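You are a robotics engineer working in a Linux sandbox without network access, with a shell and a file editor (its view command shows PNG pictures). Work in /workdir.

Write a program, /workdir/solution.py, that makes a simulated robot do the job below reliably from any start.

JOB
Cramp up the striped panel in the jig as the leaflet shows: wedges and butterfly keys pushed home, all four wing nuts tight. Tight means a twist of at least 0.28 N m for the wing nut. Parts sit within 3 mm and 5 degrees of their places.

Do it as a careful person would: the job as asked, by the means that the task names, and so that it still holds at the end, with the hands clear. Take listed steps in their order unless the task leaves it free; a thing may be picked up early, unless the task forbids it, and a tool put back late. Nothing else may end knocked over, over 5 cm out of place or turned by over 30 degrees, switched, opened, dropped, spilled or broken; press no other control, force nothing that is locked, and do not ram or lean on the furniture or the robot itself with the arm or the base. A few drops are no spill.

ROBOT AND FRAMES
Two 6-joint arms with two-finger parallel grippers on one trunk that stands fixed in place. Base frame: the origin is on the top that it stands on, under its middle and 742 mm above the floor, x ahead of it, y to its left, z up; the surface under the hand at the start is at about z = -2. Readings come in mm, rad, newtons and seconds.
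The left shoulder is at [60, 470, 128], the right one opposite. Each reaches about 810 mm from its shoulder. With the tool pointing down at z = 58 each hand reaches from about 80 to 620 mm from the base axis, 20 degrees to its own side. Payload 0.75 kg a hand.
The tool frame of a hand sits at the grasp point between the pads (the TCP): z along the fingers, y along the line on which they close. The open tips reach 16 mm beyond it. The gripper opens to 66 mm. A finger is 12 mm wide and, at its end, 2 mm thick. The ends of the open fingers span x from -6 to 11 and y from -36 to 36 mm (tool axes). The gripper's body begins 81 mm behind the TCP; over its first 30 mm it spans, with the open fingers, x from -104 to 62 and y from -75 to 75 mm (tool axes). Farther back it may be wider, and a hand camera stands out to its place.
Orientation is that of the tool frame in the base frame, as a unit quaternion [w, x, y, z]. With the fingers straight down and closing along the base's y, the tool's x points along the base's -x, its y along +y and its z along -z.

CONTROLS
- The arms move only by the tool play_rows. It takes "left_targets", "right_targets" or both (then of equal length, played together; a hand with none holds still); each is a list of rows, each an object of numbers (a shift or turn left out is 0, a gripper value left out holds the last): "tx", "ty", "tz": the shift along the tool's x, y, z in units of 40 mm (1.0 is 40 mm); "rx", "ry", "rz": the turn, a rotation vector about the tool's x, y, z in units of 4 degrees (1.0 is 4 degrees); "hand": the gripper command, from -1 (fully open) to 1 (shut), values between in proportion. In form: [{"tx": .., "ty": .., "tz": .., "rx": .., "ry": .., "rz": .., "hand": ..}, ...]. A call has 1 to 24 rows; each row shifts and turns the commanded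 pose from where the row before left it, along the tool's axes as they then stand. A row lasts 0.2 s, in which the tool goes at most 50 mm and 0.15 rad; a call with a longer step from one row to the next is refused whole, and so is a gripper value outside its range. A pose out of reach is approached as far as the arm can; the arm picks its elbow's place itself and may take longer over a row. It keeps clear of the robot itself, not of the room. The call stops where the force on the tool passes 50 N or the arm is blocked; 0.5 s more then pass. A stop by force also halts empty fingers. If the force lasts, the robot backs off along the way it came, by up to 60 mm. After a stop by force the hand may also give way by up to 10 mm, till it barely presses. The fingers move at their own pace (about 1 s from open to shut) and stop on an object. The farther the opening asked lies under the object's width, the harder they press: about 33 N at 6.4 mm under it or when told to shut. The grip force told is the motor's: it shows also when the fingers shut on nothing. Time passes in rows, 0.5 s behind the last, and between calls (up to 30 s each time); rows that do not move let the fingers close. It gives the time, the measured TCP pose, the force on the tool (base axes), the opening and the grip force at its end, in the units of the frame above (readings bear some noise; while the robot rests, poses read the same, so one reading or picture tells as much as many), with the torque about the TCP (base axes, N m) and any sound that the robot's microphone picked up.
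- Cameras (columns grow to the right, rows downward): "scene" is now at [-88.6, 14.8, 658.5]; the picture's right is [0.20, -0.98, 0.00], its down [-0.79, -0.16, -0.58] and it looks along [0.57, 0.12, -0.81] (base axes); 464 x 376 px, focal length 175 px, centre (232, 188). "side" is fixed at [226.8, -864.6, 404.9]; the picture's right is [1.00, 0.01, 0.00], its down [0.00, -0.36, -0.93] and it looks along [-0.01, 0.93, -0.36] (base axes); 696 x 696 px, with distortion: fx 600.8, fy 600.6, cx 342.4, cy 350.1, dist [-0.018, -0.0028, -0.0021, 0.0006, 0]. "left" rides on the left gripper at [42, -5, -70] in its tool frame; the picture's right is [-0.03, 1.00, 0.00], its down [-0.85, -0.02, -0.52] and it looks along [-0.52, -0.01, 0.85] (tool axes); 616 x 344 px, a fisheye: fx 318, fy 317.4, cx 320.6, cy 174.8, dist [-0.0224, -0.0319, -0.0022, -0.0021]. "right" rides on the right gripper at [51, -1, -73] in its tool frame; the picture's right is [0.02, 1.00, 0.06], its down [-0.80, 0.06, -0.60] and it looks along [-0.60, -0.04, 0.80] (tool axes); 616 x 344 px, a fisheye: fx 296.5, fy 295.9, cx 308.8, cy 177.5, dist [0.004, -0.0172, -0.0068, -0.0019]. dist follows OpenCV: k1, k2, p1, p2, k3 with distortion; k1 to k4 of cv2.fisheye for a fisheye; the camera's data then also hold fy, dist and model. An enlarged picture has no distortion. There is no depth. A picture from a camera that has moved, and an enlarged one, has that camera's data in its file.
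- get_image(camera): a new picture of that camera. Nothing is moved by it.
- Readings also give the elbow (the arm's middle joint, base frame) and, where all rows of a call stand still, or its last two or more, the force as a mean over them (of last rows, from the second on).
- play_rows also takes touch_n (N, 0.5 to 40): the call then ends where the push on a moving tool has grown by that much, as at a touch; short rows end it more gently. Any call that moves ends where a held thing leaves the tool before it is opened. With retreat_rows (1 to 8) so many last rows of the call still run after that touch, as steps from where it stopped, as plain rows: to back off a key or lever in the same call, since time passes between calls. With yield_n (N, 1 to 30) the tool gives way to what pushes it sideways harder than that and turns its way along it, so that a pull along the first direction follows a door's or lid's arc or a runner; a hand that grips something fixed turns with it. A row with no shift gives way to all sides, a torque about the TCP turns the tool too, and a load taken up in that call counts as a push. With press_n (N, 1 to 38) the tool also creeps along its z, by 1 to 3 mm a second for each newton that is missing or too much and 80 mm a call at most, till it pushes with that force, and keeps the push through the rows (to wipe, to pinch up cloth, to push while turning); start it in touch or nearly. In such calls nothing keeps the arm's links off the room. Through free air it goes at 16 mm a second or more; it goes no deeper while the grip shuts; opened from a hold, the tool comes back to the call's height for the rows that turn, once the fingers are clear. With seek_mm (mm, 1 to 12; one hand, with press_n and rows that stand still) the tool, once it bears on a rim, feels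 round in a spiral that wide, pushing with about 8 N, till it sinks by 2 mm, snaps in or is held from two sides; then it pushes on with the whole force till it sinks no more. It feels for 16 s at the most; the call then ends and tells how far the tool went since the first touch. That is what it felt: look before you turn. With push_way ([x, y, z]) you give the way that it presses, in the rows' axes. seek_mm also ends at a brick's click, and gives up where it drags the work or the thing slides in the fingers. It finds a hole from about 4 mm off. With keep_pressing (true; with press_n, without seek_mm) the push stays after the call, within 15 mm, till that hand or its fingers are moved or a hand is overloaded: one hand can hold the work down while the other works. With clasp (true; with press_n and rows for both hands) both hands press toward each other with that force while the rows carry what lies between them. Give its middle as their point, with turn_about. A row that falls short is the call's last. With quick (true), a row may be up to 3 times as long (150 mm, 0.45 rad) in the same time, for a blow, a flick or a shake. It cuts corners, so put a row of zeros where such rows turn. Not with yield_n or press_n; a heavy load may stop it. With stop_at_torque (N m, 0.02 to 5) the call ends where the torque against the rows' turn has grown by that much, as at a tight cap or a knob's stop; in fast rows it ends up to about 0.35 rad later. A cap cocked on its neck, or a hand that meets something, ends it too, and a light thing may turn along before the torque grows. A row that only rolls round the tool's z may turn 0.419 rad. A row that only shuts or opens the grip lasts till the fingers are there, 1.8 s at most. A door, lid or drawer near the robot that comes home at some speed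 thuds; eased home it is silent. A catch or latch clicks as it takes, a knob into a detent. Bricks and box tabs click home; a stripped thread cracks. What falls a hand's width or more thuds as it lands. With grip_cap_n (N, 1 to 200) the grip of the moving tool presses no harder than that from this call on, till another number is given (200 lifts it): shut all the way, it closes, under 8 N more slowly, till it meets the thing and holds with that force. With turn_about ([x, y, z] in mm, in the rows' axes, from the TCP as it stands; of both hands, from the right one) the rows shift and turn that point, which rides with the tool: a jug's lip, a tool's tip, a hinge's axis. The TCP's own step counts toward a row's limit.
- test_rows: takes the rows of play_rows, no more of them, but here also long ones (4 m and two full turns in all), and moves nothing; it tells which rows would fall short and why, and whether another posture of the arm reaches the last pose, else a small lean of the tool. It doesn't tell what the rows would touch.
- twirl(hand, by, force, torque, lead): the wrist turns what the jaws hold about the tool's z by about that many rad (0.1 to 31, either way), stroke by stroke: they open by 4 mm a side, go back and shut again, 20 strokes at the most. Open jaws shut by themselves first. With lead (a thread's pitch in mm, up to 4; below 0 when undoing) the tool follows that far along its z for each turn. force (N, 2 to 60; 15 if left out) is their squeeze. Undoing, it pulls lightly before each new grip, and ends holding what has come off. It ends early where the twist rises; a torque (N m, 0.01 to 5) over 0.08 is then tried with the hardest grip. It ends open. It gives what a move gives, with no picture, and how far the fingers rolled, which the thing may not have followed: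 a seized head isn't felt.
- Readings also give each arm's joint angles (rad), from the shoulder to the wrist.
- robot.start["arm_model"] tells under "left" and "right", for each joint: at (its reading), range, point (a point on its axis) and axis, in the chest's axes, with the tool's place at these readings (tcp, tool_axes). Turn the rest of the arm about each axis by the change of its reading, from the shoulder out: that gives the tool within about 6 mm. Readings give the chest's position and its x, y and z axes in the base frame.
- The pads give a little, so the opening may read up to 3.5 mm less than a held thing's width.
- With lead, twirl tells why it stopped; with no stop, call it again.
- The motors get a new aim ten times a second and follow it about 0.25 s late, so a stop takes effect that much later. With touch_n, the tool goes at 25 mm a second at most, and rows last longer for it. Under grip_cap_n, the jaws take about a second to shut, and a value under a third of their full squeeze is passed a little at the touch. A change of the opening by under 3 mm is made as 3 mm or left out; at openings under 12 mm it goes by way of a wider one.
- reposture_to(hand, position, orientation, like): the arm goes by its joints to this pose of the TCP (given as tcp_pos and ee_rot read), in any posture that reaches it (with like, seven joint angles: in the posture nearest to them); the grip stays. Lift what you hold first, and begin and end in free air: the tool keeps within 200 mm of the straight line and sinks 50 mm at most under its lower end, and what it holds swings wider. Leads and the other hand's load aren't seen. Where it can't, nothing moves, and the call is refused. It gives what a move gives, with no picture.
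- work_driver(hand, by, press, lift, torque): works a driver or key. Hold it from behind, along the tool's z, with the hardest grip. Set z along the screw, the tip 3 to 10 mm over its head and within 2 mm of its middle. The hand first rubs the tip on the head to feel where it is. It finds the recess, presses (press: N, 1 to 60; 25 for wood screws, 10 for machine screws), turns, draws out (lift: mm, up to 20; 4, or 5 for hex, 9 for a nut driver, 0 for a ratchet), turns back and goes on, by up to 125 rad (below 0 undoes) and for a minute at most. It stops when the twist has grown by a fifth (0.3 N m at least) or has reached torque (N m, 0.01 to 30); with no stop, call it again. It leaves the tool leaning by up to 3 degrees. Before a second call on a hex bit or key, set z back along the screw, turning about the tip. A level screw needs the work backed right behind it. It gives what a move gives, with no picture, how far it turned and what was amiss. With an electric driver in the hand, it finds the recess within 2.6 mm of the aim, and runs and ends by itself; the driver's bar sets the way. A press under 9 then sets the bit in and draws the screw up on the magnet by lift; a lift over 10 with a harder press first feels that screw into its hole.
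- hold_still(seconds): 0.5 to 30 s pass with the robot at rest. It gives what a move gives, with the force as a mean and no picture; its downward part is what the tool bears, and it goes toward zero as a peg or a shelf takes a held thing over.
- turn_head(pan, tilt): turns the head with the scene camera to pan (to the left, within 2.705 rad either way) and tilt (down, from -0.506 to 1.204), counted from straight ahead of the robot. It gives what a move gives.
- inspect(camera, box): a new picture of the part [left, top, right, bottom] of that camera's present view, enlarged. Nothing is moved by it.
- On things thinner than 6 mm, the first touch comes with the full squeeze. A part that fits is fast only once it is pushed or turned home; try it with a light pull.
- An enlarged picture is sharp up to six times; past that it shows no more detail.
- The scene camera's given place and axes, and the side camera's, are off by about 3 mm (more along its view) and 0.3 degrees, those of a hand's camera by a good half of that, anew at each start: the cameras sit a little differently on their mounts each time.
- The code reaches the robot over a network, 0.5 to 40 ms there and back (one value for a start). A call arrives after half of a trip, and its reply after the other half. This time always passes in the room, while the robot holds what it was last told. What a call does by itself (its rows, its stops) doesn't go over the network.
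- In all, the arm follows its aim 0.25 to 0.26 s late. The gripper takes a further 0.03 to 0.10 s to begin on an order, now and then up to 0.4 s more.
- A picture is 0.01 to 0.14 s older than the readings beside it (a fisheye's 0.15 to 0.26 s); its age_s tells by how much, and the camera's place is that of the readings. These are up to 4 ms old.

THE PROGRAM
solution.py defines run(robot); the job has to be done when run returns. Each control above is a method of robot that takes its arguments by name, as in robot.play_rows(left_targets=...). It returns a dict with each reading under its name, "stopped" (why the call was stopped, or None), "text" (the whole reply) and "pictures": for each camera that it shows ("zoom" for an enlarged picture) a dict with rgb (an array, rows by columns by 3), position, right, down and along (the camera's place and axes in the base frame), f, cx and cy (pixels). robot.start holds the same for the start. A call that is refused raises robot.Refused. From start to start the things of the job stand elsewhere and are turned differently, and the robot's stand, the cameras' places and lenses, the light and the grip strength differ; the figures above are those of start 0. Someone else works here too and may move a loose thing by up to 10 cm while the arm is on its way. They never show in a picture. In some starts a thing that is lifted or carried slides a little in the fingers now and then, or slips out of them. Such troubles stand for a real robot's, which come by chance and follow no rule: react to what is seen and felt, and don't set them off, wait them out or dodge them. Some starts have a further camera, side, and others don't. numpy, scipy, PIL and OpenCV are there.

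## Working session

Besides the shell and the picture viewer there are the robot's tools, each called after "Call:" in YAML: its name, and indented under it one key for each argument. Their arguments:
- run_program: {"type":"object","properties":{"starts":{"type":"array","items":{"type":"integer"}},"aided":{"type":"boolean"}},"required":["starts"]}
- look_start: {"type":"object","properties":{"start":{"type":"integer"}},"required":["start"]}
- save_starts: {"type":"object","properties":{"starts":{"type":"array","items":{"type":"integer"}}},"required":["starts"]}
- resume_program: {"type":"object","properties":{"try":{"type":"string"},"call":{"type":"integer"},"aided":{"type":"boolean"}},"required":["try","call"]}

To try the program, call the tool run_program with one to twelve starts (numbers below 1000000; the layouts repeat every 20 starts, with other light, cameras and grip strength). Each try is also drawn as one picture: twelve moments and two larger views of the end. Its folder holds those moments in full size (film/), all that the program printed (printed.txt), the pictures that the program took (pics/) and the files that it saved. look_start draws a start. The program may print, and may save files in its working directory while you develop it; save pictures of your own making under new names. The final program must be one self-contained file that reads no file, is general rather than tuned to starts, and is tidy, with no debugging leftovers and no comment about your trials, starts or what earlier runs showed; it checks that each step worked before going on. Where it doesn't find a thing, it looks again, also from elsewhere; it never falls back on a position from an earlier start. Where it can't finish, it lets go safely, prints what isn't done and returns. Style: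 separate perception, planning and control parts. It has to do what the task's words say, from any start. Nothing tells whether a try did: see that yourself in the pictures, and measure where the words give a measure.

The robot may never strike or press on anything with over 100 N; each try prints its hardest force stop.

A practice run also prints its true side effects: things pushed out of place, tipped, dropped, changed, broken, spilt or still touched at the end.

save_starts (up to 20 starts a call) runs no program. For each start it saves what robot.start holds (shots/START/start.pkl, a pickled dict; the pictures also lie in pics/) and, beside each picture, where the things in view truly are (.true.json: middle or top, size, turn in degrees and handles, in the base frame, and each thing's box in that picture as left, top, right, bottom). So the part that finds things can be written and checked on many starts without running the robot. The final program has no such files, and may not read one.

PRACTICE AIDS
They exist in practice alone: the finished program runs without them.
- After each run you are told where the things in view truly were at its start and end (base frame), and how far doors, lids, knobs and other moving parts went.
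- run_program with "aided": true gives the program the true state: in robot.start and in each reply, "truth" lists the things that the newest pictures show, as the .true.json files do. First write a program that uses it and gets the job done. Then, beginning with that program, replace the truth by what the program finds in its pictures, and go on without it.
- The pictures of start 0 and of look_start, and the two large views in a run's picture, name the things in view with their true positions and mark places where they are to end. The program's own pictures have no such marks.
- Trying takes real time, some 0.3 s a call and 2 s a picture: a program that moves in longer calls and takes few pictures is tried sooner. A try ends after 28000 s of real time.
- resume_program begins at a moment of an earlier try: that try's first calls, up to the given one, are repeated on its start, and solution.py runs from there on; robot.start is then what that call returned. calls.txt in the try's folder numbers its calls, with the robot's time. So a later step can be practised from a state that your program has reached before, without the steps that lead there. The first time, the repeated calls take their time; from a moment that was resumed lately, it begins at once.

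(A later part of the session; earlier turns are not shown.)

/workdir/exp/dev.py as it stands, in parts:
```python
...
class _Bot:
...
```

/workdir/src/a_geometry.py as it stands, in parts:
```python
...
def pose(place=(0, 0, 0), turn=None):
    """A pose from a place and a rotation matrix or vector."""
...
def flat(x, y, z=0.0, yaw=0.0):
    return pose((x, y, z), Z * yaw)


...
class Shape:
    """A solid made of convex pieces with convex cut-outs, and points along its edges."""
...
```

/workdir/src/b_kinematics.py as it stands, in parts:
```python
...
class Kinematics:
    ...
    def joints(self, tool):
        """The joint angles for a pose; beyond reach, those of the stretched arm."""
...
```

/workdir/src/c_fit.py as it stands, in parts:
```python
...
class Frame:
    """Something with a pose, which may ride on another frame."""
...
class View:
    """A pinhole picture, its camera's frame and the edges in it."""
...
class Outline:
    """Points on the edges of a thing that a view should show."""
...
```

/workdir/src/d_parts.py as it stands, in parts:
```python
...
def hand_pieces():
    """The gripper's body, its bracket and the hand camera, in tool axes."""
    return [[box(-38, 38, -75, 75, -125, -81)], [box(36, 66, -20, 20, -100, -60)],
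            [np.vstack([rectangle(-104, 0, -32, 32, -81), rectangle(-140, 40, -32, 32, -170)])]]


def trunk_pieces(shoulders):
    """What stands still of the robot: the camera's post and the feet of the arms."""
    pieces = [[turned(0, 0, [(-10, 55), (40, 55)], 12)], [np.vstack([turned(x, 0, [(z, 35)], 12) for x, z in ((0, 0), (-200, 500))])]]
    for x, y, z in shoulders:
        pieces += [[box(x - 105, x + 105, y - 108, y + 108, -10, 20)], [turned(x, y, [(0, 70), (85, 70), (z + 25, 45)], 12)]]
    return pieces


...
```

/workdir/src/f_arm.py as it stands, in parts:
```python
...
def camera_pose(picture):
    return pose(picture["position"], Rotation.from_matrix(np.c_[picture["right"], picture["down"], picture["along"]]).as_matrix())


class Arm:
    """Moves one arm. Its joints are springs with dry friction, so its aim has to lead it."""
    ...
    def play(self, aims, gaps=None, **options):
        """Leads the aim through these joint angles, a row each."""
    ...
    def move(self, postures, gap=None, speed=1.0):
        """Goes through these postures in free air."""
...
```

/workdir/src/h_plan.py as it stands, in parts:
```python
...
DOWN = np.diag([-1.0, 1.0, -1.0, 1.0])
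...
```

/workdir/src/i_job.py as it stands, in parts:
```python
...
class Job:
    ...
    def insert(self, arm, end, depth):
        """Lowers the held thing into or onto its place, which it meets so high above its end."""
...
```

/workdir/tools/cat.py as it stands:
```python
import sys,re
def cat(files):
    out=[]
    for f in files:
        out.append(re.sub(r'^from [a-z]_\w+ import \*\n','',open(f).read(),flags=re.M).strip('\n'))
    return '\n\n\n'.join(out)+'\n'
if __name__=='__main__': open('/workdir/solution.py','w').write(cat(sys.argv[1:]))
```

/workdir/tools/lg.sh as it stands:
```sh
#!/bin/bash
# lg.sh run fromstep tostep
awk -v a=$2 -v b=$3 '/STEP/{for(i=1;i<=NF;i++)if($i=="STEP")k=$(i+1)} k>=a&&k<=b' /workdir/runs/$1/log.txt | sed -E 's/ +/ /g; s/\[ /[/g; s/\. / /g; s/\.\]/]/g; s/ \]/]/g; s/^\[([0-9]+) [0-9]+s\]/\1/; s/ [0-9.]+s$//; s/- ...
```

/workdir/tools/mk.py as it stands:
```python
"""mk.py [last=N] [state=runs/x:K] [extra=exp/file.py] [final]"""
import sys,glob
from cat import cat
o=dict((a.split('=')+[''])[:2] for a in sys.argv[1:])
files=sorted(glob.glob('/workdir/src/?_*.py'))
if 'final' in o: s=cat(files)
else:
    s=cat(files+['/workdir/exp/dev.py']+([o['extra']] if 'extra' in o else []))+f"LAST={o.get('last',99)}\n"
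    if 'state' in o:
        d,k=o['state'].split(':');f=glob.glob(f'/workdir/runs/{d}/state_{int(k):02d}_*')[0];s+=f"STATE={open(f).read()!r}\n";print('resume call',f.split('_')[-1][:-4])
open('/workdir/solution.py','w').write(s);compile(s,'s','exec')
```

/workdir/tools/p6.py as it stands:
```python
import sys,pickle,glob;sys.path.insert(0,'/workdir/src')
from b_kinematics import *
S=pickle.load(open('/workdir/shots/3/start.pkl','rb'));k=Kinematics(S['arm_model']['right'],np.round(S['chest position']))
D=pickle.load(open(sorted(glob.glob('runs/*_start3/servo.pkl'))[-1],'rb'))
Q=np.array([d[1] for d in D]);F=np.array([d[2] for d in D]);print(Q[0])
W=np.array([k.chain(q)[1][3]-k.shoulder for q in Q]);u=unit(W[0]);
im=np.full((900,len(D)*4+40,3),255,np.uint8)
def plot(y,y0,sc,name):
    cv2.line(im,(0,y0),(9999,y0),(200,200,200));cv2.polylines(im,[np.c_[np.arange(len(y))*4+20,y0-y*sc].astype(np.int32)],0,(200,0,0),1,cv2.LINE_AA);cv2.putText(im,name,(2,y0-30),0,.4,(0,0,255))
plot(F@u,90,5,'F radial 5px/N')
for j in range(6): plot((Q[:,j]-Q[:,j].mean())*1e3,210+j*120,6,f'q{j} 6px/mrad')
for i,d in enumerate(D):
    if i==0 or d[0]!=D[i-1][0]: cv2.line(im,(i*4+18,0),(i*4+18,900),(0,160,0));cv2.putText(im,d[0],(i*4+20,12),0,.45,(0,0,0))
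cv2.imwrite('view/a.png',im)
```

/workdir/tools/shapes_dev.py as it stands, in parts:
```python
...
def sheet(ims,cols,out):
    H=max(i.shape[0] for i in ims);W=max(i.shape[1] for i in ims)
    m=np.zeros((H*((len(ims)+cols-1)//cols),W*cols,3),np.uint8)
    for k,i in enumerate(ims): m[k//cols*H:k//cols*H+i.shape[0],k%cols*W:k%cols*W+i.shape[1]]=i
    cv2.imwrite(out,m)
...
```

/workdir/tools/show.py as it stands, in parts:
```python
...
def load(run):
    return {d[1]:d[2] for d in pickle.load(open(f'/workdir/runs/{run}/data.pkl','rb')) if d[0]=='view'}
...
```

View /workdir/view/a.png

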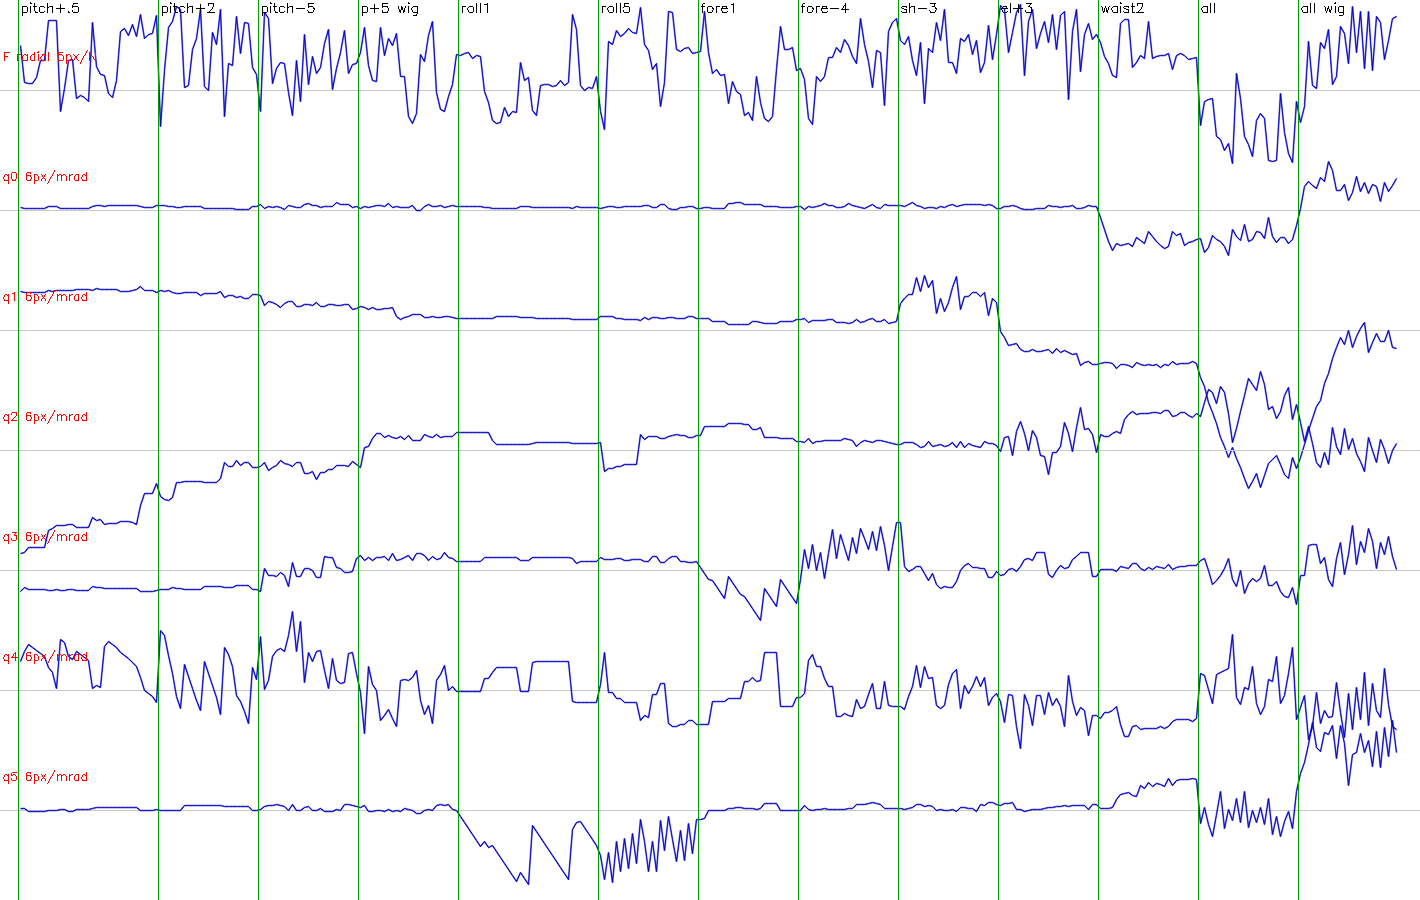

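```bash
cd /workdir && cat > exp/servo2.py <<'E'
def run(robot):
    global BOT
    BOT = _Bot(robot)
    arm = Arm(BOT, 'right'); sh = arm.kinematics.shoulder
    q = arm.kinematics.joints(flat(sh[0] + 500, sh[1] + 60, 150, 0.8) @ DOWN)
    arm.move([q]); arm.move([q]); arm.play([arm.joints] * 2); out = []
    def seq(name, step, w, n=22, wig=1, **kw):
        w = np.array(w) / 1000
        for s in (1, -1):
          for i in range(n):
            a = arm.aim + s * np.array(step) / 1000
            arm.play([a + w, a] * wig, **kw); out.append((name, arm.joints - arm.aim + q, arm.force, arm.moment, arm.joints))
    st = [0, 0, 0, 1.1, 1.3, 1.5]
    seq('waist3', st, [3, 0, 0, 0, 0, 0]); seq('waist6', st, [6, 0, 0, 0, 0, 0]); seq('sh6', st, [0, -6, 0, 0, 0, 0]); seq('sh6x2', st, [0, -6, 0, 0, 0, 0], wig=2)
    seq('roll13', st, [0, 0, 0, 0, 0, 13]); seq('roll25', st, [0, 0, 0, 0, 0, 25]); seq('pitch12', st, [0, 0, 0, 0, 12, 0]); seq('quick', st, [0, -6, 0, 0, 0, 0], quick=True)
    pickle.dump(out, open('servo.pkl', 'wb'))
E
python tools/mk.py extra=exp/servo2.py
```

```text
(no output)
```

Call:
run_program:
  starts: [3]

```text
start 3: the program ran to its end; ended at 349 s after 355 calls; force stops 0; side effects: none; picture: runs/014_start3/film.png
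truly, at the start (base frame, mm): dark stave middle [154.0, 161.0, 10.0], turned -93.0 degrees; light stave middle [289.0, 321.0, 10.0], turned -76.0 degrees; dark stave middle [446.0, 258.0, 10.0], turned -102.0 degrees; butterfly key middle [486.0, 56.0, 12.0], turned -50.0 degrees; butterfly key middle [494.0, 130.0, 12.0], turned -80.0 degrees; butterfly key middle [593.0, 264.0, 12.0], turned -69.0 degrees; butterfly key middle [567.0, 174.0, 12.0], turned -88.0 degrees; clamping bar middle [412.0, -287.0, 12.0], turned 0.0 degrees; clamping bar middle [325.0, -370.0, 12.0], turned 7.0 degrees; red wedge middle [458.0, -481.0, 46.0], turned 84.0 degrees; red wedge middle [451.0, -548.0, 46.0], turned 84.0 degrees; thick washer middle [343.0, -469.0, 21.0], turned 77.0 degrees; thick washer middle [336.0, -536.0, 21.0], turned 75.0 degrees; thick washer middle [400.0, -476.0, 21.0], turned -89.0 degrees; thick washer middle [393.0, -542.0, 21.0], turned -77.0 degrees; wing nut middle [223.0, -478.0, 20.0], turned -49.0 degrees
truly, at the end (base frame, mm): dark stave middle [154.0, 161.0, 10.0], turned -93.0 degrees; light stave middle [289.0, 321.0, 10.0], turned -76.0 degrees; dark stave middle [446.0, 258.0, 10.0], turned -102.0 degrees; butterfly key middle [486.0, 56.0, 12.0], turned -50.0 degrees; butterfly key middle [494.0, 130.0, 12.0], turned -80.0 degrees; butterfly key middle [593.0, 264.0, 12.0], turned -69.0 degrees; butterfly key middle [567.0, 174.0, 12.0], turned -88.0 degrees; clamping bar middle [412.0, -287.0, 12.0], turned 0.0 degrees; clamping bar middle [325.0, -370.0, 12.0], turned 7.0 degrees; red wedge middle [458.0, -481.0, 46.0], turned 84.0 degrees; red wedge middle [451.0, -548.0, 46.0], turned 84.0 degrees; thick washer middle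 [343.0, -469.0, 21.0], turned 77.0 degrees; thick washer middle [336.0, -536.0, 21.0], turned 75.0 degrees; thick washer middle [400.0, -476.0, 21.0], turned -89.0 degrees; thick washer middle [393.0, -542.0, 21.0], turned -77.0 degrees; wing nut middle [223.0, -478.0, 20.0], turned -49.0 degrees
```

```bash
cd /workdir && python tools/p6.py
```

```text
[ 1.19139520e-01  5.30384768e-01  1.06122602e+00  7.68643597e-04
  1.55078052e+00 -6.82236154e-01]
```

View /workdir/view/a.png

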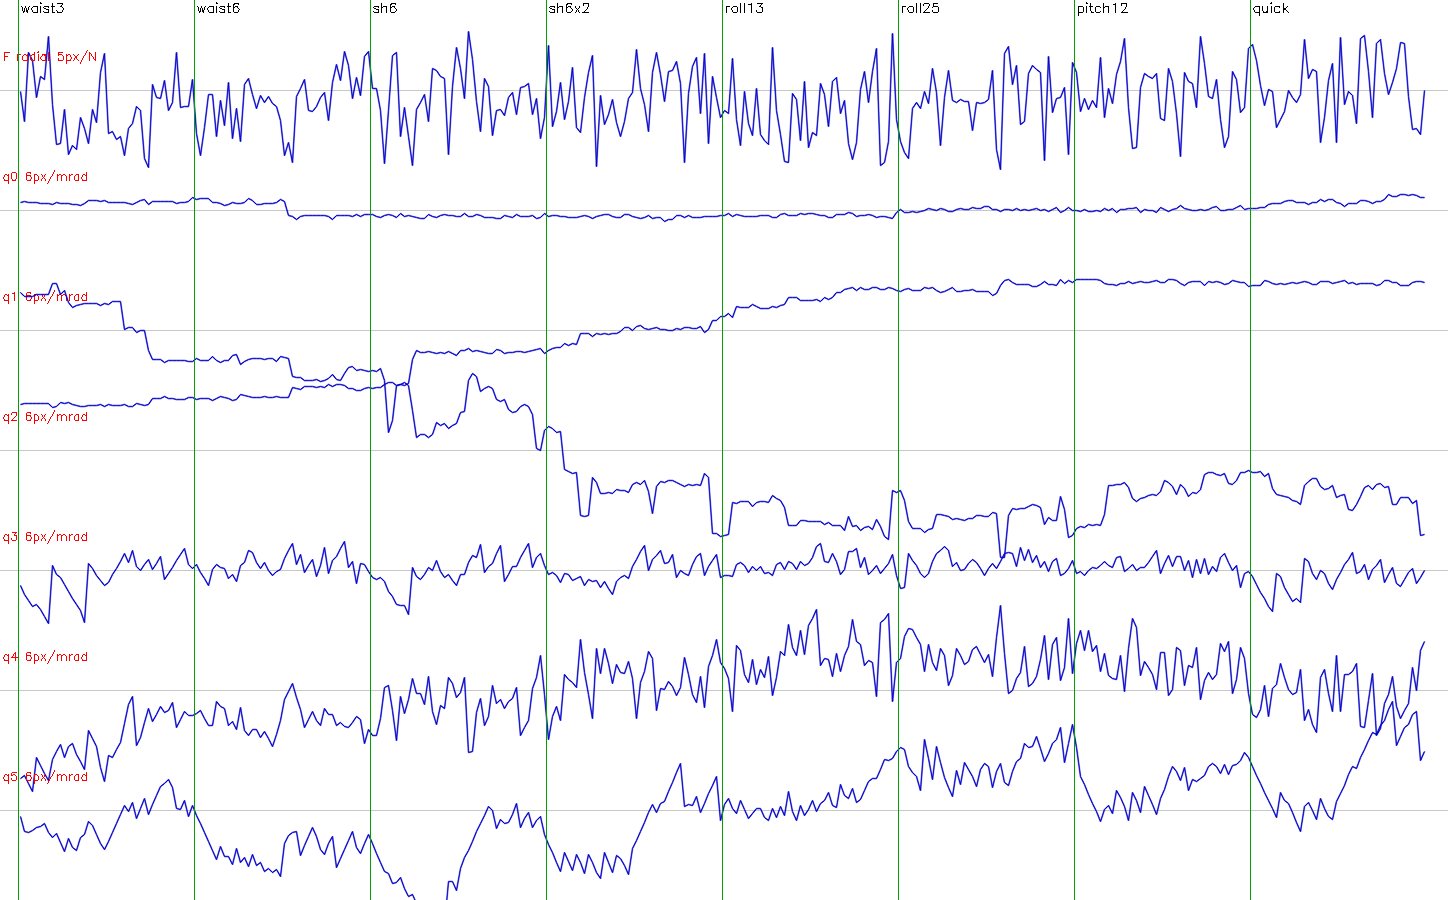

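```bash
cd /workdir && f(){ tools/lg.sh $1 $2 $3 400 | grep "STEP\|bear\|held\|HOP\|settle" | sed -E 's/dtool.*held/held/; s/ gap [0-9.]+//; s/bear \[[-0-9.]+ [-0-9.]+ /bear [/' ; }; f 011_start9 5 6 | grep -v settle; f 011_start2 10 10 | tail -12
```

```text
213 STEP 5 set_key [26.1, 22.0] real 285
213 HOP key [519 229 -3] left cost 0.4 to [323 -37 42] True
225 look l held 0.84/125 [-0.8 0.3 0.3 0.1 0 -0.2] injig [212.2 288.3 28.2 -0.8 -0.4 74.9]
228 look l held 0.72/125 [0.6 0.1 -0.9 0 0.1 0] injig [25.6 22.4 78 0.2 -0.1 89.9]
234 look l held 0.72/125 [-0.2 -0.1 0.5 0.1 0 -0.1] injig [26.2 22.1 56.6 -0.2 0.1 90]
235 bear [-2] off [0.4 -0.3 5.4] [0.3 0.4 -0] F [3.4 -8.2 10.5]
236 bear [-2] off [-1.5 -0.2 5.3] [0 0 0.1] F [-5.6 6.9 4.3]
237 bear [-2] off [2.4 -0.3 5.3] [0.3 0.5 -0.2] F [7 -11.2 6.5]
238 bear [-2] off [0.2 -2.2 5.3] [0.5 0.8 0.1] F [-2 2.2 6.3]
239 bear [-2] off [0.5 1.7 5.2] [0.3 0.1 0] F [-8.3 18.2 3.6]
241 look l held 0.77/117 [-0.3 -0.2 0.2 -0.1 0 0.1] injig [27.2 20.3 62.3 -0.5 -0.2 90]
249 look l held 0.75/124 [0.1 0.1 0.1 0 0.1 -0] injig [26.1 22 57 0.4 -0.4 89.7]
250 bear [-2] off [-0.3 0.4 6.6] [0 0.2 -0.1] F [3.7 -9.1 3.7]
251 bear [-2] off [-2.4 -0.5 5.5] [0 0.5 -0.1] F [-7.9 13 7]
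252 bear [-2] off [1.5 -0.2 2.3] [0 0.3 -0.4] F [2.8 -4 8.3]
253 bear [-3] off [-0.5 -0.3 3.1] [0 0.4 -0.1] F [2.5 -3 8.3]
254 look l held 0.66/122 [1.4 0.3 -0.9 0 -2.6 0.2] injig [25.3 23.1 46.2 1.6 -1.8 90.3]
255 bear [-20] off [-1 0.6 -1.1] [-0.1 -0.1 -0.1] F [6 -13 23.2]
256 bear [-1] off [0.3 0.1 0.1] [0.1 0 -0] F [3.6 -7.3 7.6]
257 look l held 0.64/112 [1.1 0.1 0.1 0.4 -3 0.2] injig [25 23.7 43.1 2.7 -2 90.2]
260 STEP 6 set_key [26.1, -65.0] real 360
260 HOP key [519 310 -3] left cost 0.0 to [116 0 -3] False
269 look l held 0.84/131 [0 0.1 -0.3 0 0.5 0.1] injig [205.7 370.2 27.5 -0.1 0.7 80.7]
272 look l held 0.80/131 [0.5 -0.4 0.2 -0.2 -0.3 0.1] injig [-178.2 53.3 37 0.4 -0.3 179.9]
274 bear [-3] off [-0.1 1 0.2] [-0.1 -0.2 -0.3] F [-0.3 6.1 7.5]
276 HOP key [116 1 -3] right cost 0.0 to [320 -125 42] True
286 look r held 0.68/135 [0.1 -0.2 0.1 -0.3 0.2 0.1] injig [-178.6 52.3 28.5 0.7 0.4 -179.8]
289 look r held 0.73/135 [-0.5 0 -0.4 0.1 0.1 -0.1] injig [23.4 -64.5 79.4 -0.2 -0.2 -90.3]
294 look r held 0.61/133 [0.8 -0.3 0.5 -0.1 -0.4 0.1] injig [25.7 -65 56.2 0.1 0.1 -89.9]
295 bear [-2] off [0.4 -0.4 5] [0.1 -0.1 0.1] F [1.5 1.6 12.8]
296 bear [-2] off [-1.6 -0.5 5] [0.1 -0.1 0.1] F [-3.8 -4.2 11.6]
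297 bear [-2] off [2.3 -0.7 4] [0.4 -0.2 0.4] F [0.6 -1.6 9.6]
298 bear [-2] off [0.4 -2.2 3.1] [0.1 0.2 -0.1] F [-9.8 -11.7 5.2]
299 bear [-2] off [0.4 1.5 3] [0.1 -0.1 -0.3] F [3.9 6.4 6.6]
301 look r held 0.52/136 [-0.5 0.7 0.4 0 0.1 0.1] injig [25.8 -65 55.2 -0.5 -0.3 -89.7]
303 bear [-2] off [0.3 0.1 5.8] [0.2 -0.3 -0] F [2.1 4.8 9.7]
304 bear [-2] off [-1.7 -0.2 5.8] [0.1 -0.2 -0.3] F [-8.1 -7.2 4.2]
305 bear [-2] off [2.6 -0.2 5] [0.2 -0.4 0.1] F [3.9 3.5 8.4]
306 bear [-2] off [0.6 -2.3 4.9] [0.3 0 0.3] F [-8.4 -12.1 1.7]
307 bear [-2] off [0.7 1.4 4.7] [0.3 -0.4 0.2] F [2.8 5.2 7.2]
309 look r held 0.62/134 [-0.5 0.1 -0.2 0.3 0.8 -0.1] injig [26.7 -65.2 53.1 2.3 1.1 -89.9]
318 look r held 0.58/137 [0.5 -0.1 -0.3 -0.4 -0.7 -0] injig [27.2 -65.9 56.4 -1.4 -1 -90.1]
331 bear [-2] off [0.5 -0.1 4.7] [-0.4 -0.6 0.3] F [6.1 -0.5 3.6]
332 bear [-2] off [-1.3 0 3.6] [-0.2 -0.3 0] F [6.2 -2.9 4.7]
333 bear [-2] off [2.8 0 3.1] [-0.1 -0.4 0] F [10.5 4.7 6.9]
334 bear [-2] off [0.7 -1.8 3.5] [-0.3 0 0.1] F [-0.2 -10.7 0.8]
335 bear [-2] off [0.5 1.9 3.7] [0 -0.4 -0.1] F [13.2 9.1 0.8]
337 look r held 0.55/142 [-0.3 -0.3 0.3 0.1 -0.1 -0] injig [25.5 -64.1 60 -0.1 0.1 -90]
349 look r held 0.66/139 [0 0 -0.2 0 0 0] injig [25.5 -64.7 57.8 -0.7 -0.3 -90]
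362 bear [-2] off [-0.3 -0.3 2.9] [0.2 0.2 0.1] F [2.7 2.9 10.2]
363 bear [-3] off [-0.2 -0.5 3.6] [0.4 0 -0.1] F [0.3 1.7 11.9]
364 look r held 0.56/106 [-1.5 0.1 -1.5 0.1 3.2 -0.5] injig [25.4 -63.8 46.7 2.6 2.1 -90.4]
365 bear [-20] off [-0.7 0.2 -1.7] [0.1 -0.3 -0] F [-1 -2.2 17.7]
366 bear [-1] off [0.1 -0.1 0] [-0.1 0.2 -0] F [5.6 6.5 6.8]
367 look r held 0.44/89 [-2.8 0 -1.2 0.3 4 1] injig [25.6 -62.1 41.8 3.3 2.8 -89]
589 STEP 10 slip_on ['bar', 0, -112.0, 54.0] real 851
589 HOP bar [366 -375 -4] right cost 0.0 to [335 -198 52] True
593 settle 1 calls True [0.9 -0.5 0.3] [-0.1 -0.2 -0.2] bend 1.95
597 settle 3 calls True [-0.1 0.6 0.2] [0.5 -0.4 -0.1] bend 1.98
600 look r held 0.94/232 [0.6 0 -0.3 0.1 0.2 -0.2] injig [11.5 -287.3 27 -0.1 0.4 -3.5]
603 look r held 0.89/230 [0.2 0.4 -0.8 0.3 0 0] injig [-1 -113.9 114.2 0 -1.3 -179.9]
604 settle 1 calls True [-0.2 -0.1 -1.2] [-0.2 0.1 -0.1] bend 1.59
605 look r held 0.91/232 [-0.1 -0.3 0.3 0.3 -0.1 0] injig [-0.3 -112 92 0 -1 -179.8]
611 settle 6 calls True [0.3 -0.3 -0.1] [-0.2 0.1 -0.1] bend 1.59
612 bear [-2] off [-1.2 0.3 -1.7] [-0.1 -0.3 -0.2] F [1 1.4 2.7]
613 bear [-2] off [-0.2 0.3 2.4] [0 -0.2 -0.1] F [-1.1 0.6 9.8]
614 look r held 0.89/217 [0.3 0.5 0.1 -0.1 0.1 -0] injig [-1.3 -112 56.1 -0.2 -0.1 -179.9]
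```

```bash
cd /workdir && for r in 9 2; do tools/lg.sh 011_start$r 0 11 400 | grep -B1 "STEP" | grep look | sed -E 's/dtool.*jig [0-9.]+\/[0-9]+//'; done; python tools/show.py 011_start9 234 254 257 260 289 371 k=0.9 c=2
```

```text
55 look l  dark stave 0.87/384 [0 0.2 0.1 -0.1 0 0.3] injig [51.9 0.1 34.3 -0.2 -0.1 90]
104 look l  light stave 0.91/496 [-0.6 0.2 0.1 0 0.1 0.1] injig [0.1 -0.4 34.1 0.1 0.1 90]
137 look l  dark stave 0.90/429 [0.4 0 0.1 -0.1 0 -0.3] injig [-51.9 -0.5 33.9 -0.1 0.1 -90]
176 look r  wedge 0.85/71 [0 -0.1 0.1 -0.1 0 0] injig [-81.2 48.5 20.6 -3.3 -3.1 90]
213 look r  wedge 0.84/70 [0 0 0 0 0 0] injig [-81.1 -47.7 20.5 -3.1 -3.3 90]
260 look l  key 0.79/102 [-0.8 -0.4 1.2 0.1 0.5 -0.1] injig [25.5 22.8 44.2 2.4 -1.6 90.1]
370 look r  key 0.58/91 [1 0.3 2 0 0 -0] injig [25.9 -63.3 43.7 3.3 2.8 -89]
401 look l  key 0.69/78 [-0.2 0 -0.2 0 0 -0.1] injig [-26 -21.5 44 1.4 -0.7 89.9]
432 look l  key 0.85/86 [-0.1 0.1 0.1 0 0 0.1] injig [-26.4 65.1 44.1 0.4 0.5 90.1]
455 look r  bar 0.91/223 [0 -0.2 -0.1 0 -0.1 0.1] injig [0 112.2 53.9 -0.1 -0.1 -179.9]
74 look r  dark stave 0.67/284 [0.5 0.1 0.1 0 0 -0] injig [52 0.3 34 -0.1 -0.1 89.9]
112 look r  light stave 0.75/319 [0.7 0 0 -0.1 0 -0] injig [0.2 0.4 33.8 -0.1 -0.1 90]
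152 look r  dark stave 0.67/193 [0 0.1 -0.1 0 0.1 -1] injig [-51.7 -0.1 33.5 0.2 0.1 -89.9]
194 look r  wedge 0.88/63 [0 0 0.1 0 0 0] injig [-81 48.7 20.6 -3.5 -3.3 89.9]
233 look r  wedge 0.89/65 [0 0 -0.1 0 0 -0] injig [-81.2 -48.4 20.2 -3.1 -3.2 90]
316 look l  key 0.64/98 [-0.3 0 0 0.2 0.4 -0.1] injig [25.8 23 44.7 0.1 1.6 90.1]
391 look r  key 0.10/78 [0 0 0 0 0 0] injig [25.8 -65.1 44.1 -0.5 0.1 90]
509 look l  key 0.56/91 [-0.1 0 0.1 0 0.4 0.1] injig [-26.2 -21.1 48.3 0 0.1 89.8]
542 look l  key 0.77/87 [0.1 0 -0.2 0 -0.1 -0.1] injig [-26 65.6 45 0.7 1.2 -89.9]
589 look r  bar 0.93/216 [-0.4 -0.7 0.2 0 0.4 0] injig [-0.4 111.3 54.2 0 0.4 0]
617 look r  bar 0.92/218 [0.2 0 2.2 0.1 -0.3 0.1] injig [-0.2 -112 56.2 -0.4 -0.1 -179.9]
```

View /workdir/view/a.png

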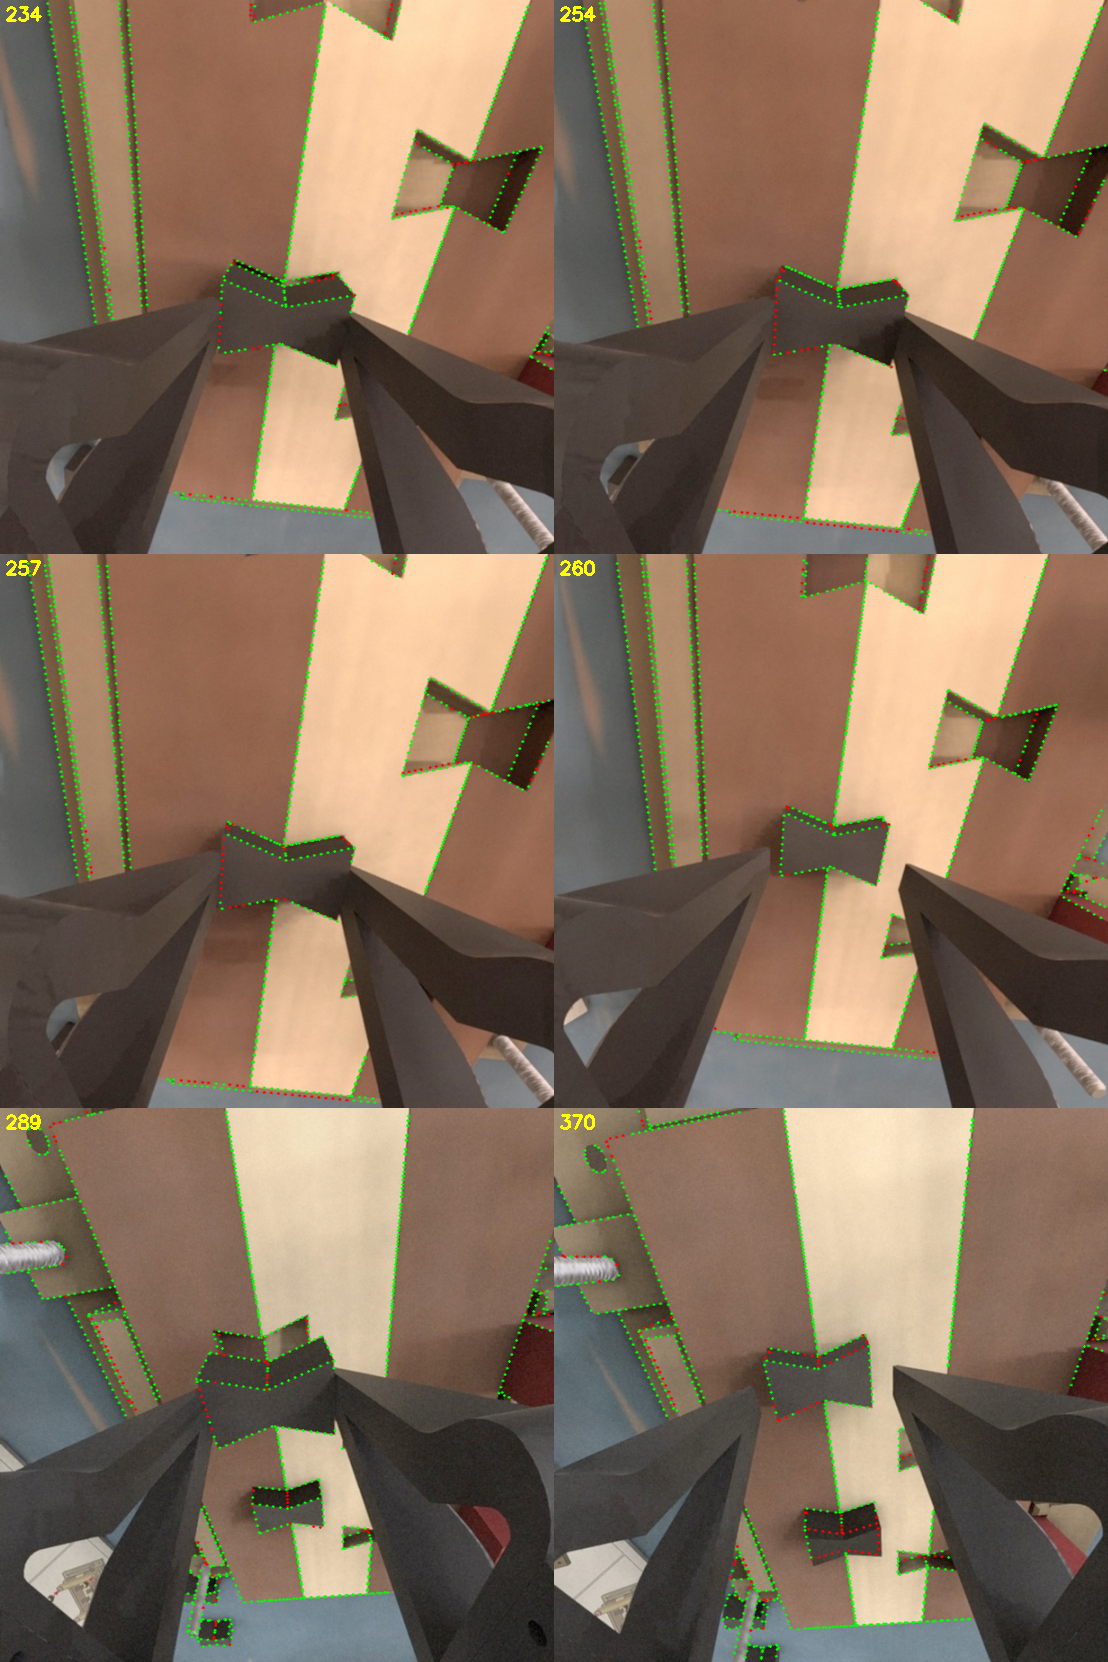

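```bash
cd /workdir && cat > tools/p7.py <<'E'
import sys,pickle;sys.path.insert(0,'/workdir/src')
from h_plan import *
from shapes_dev import sheet
ims=[]
def und(p):
    Kk=np.array([[p['f'],0,p['cx']],[0,p.get('fy',p['f']),p['cy']],[0,0,1]]);return cv2.undistort(p['rgb'],Kk,np.array(p['dist']))
for st,bx,k in((2,(0,300,260,600),2.6),(8,(0,0,520,620),1.26)):
    S=pickle.load(open(f'/workdir/shots/{st}/start.pkl','rb'))
    if 'side' not in S['pictures']: S=pickle.load(open(f'/workdir/shots/0/start.pkl','rb'))
    p=dict(S['pictures']['side']);p['rgb']=und(p);v=View(p,Frame(camera_pose(p)))
    im=cv2.resize((255*(v.rgb[bx[1]:bx[3],bx[0]:bx[2],::-1]/255)**.5).astype(np.uint8),None,fx=k,fy=k,interpolation=cv2.INTER_CUBIC)
    T=pose(S['right_tcp_pos'],Rotation.from_quat(np.roll(S['right_ee_rot'],-1)).as_matrix())
    for f in (Frame(shape=Shape(trunk_pieces([(60,-470,128)]),spacing=3)),Frame(T,shape=Shape(hand_pieces(),spacing=3))):
        for q in Outline(v,f,[],3).pixels: cv2.circle(im,tuple(((q-bx[:2])*k).astype(int)),1,(0,255,255),-1)
    ims.append(im)
sheet(ims,2,'/workdir/view/a.png')
E
python tools/p7.py
```

```text
(no output)
```

View /workdir/view/a.png

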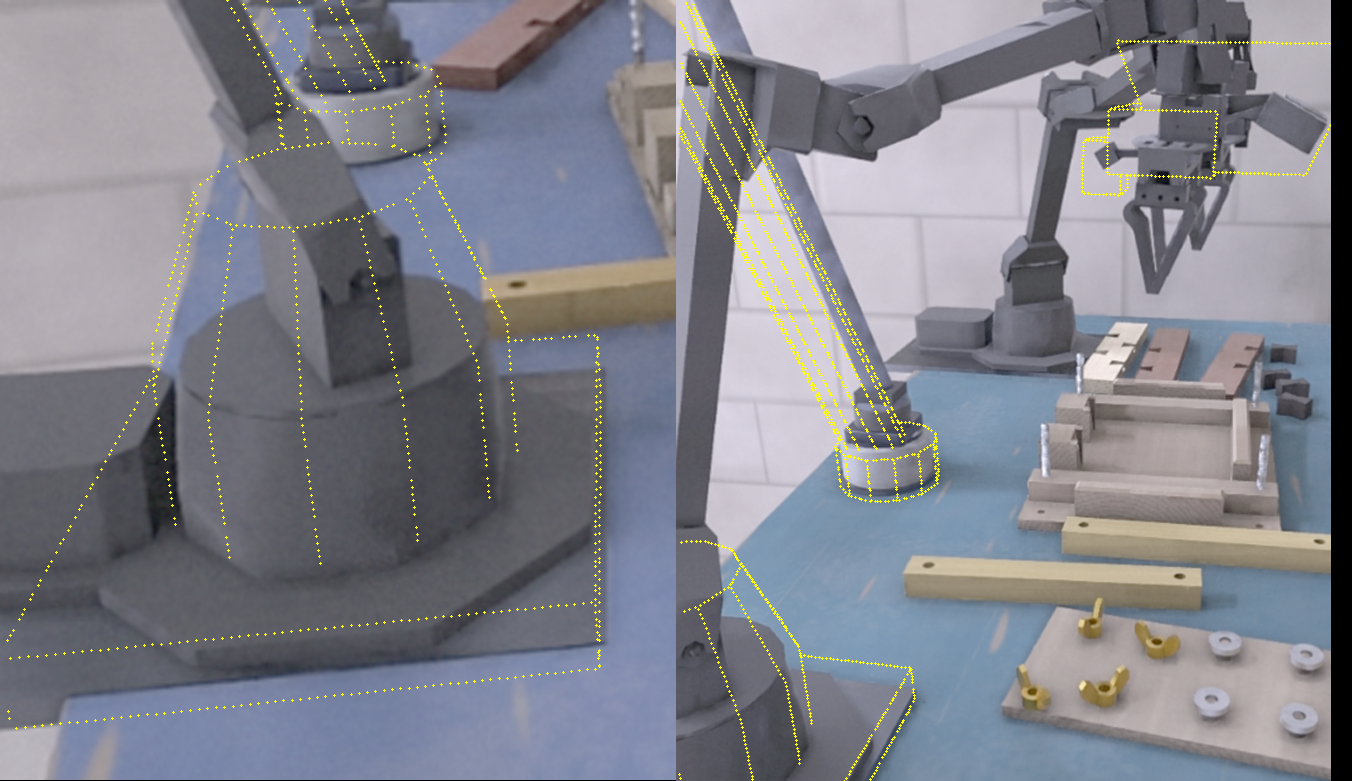

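```bash
cd /workdir && python -c "
import cv2
a=cv2.imread('runs/011_start9/film.png')[600:];cv2.imwrite('view/a.png',cv2.resize(a,None,fx=1.4,fy=1.4,interpolation=cv2.INTER_CUBIC))"; python -c "
import json
d=json.load(open('/workdir/shots/9/pics/000_scene.true.json'));print(d.keys());print([t for t in d['things'] if 'nut' in t['name']])"
```

```text
dict_keys(['time_s', 'things'])
[{'name': 'wing nut', 'centre': [225.0, -445.0, 20.0], 'size': [39.0, 16.0, 22.0], 'yaw': 101.0, 'tilt': 0, 'foot_top_z': [9.0, 31.0], 'box': [356, 200, 368, 208]}]
```

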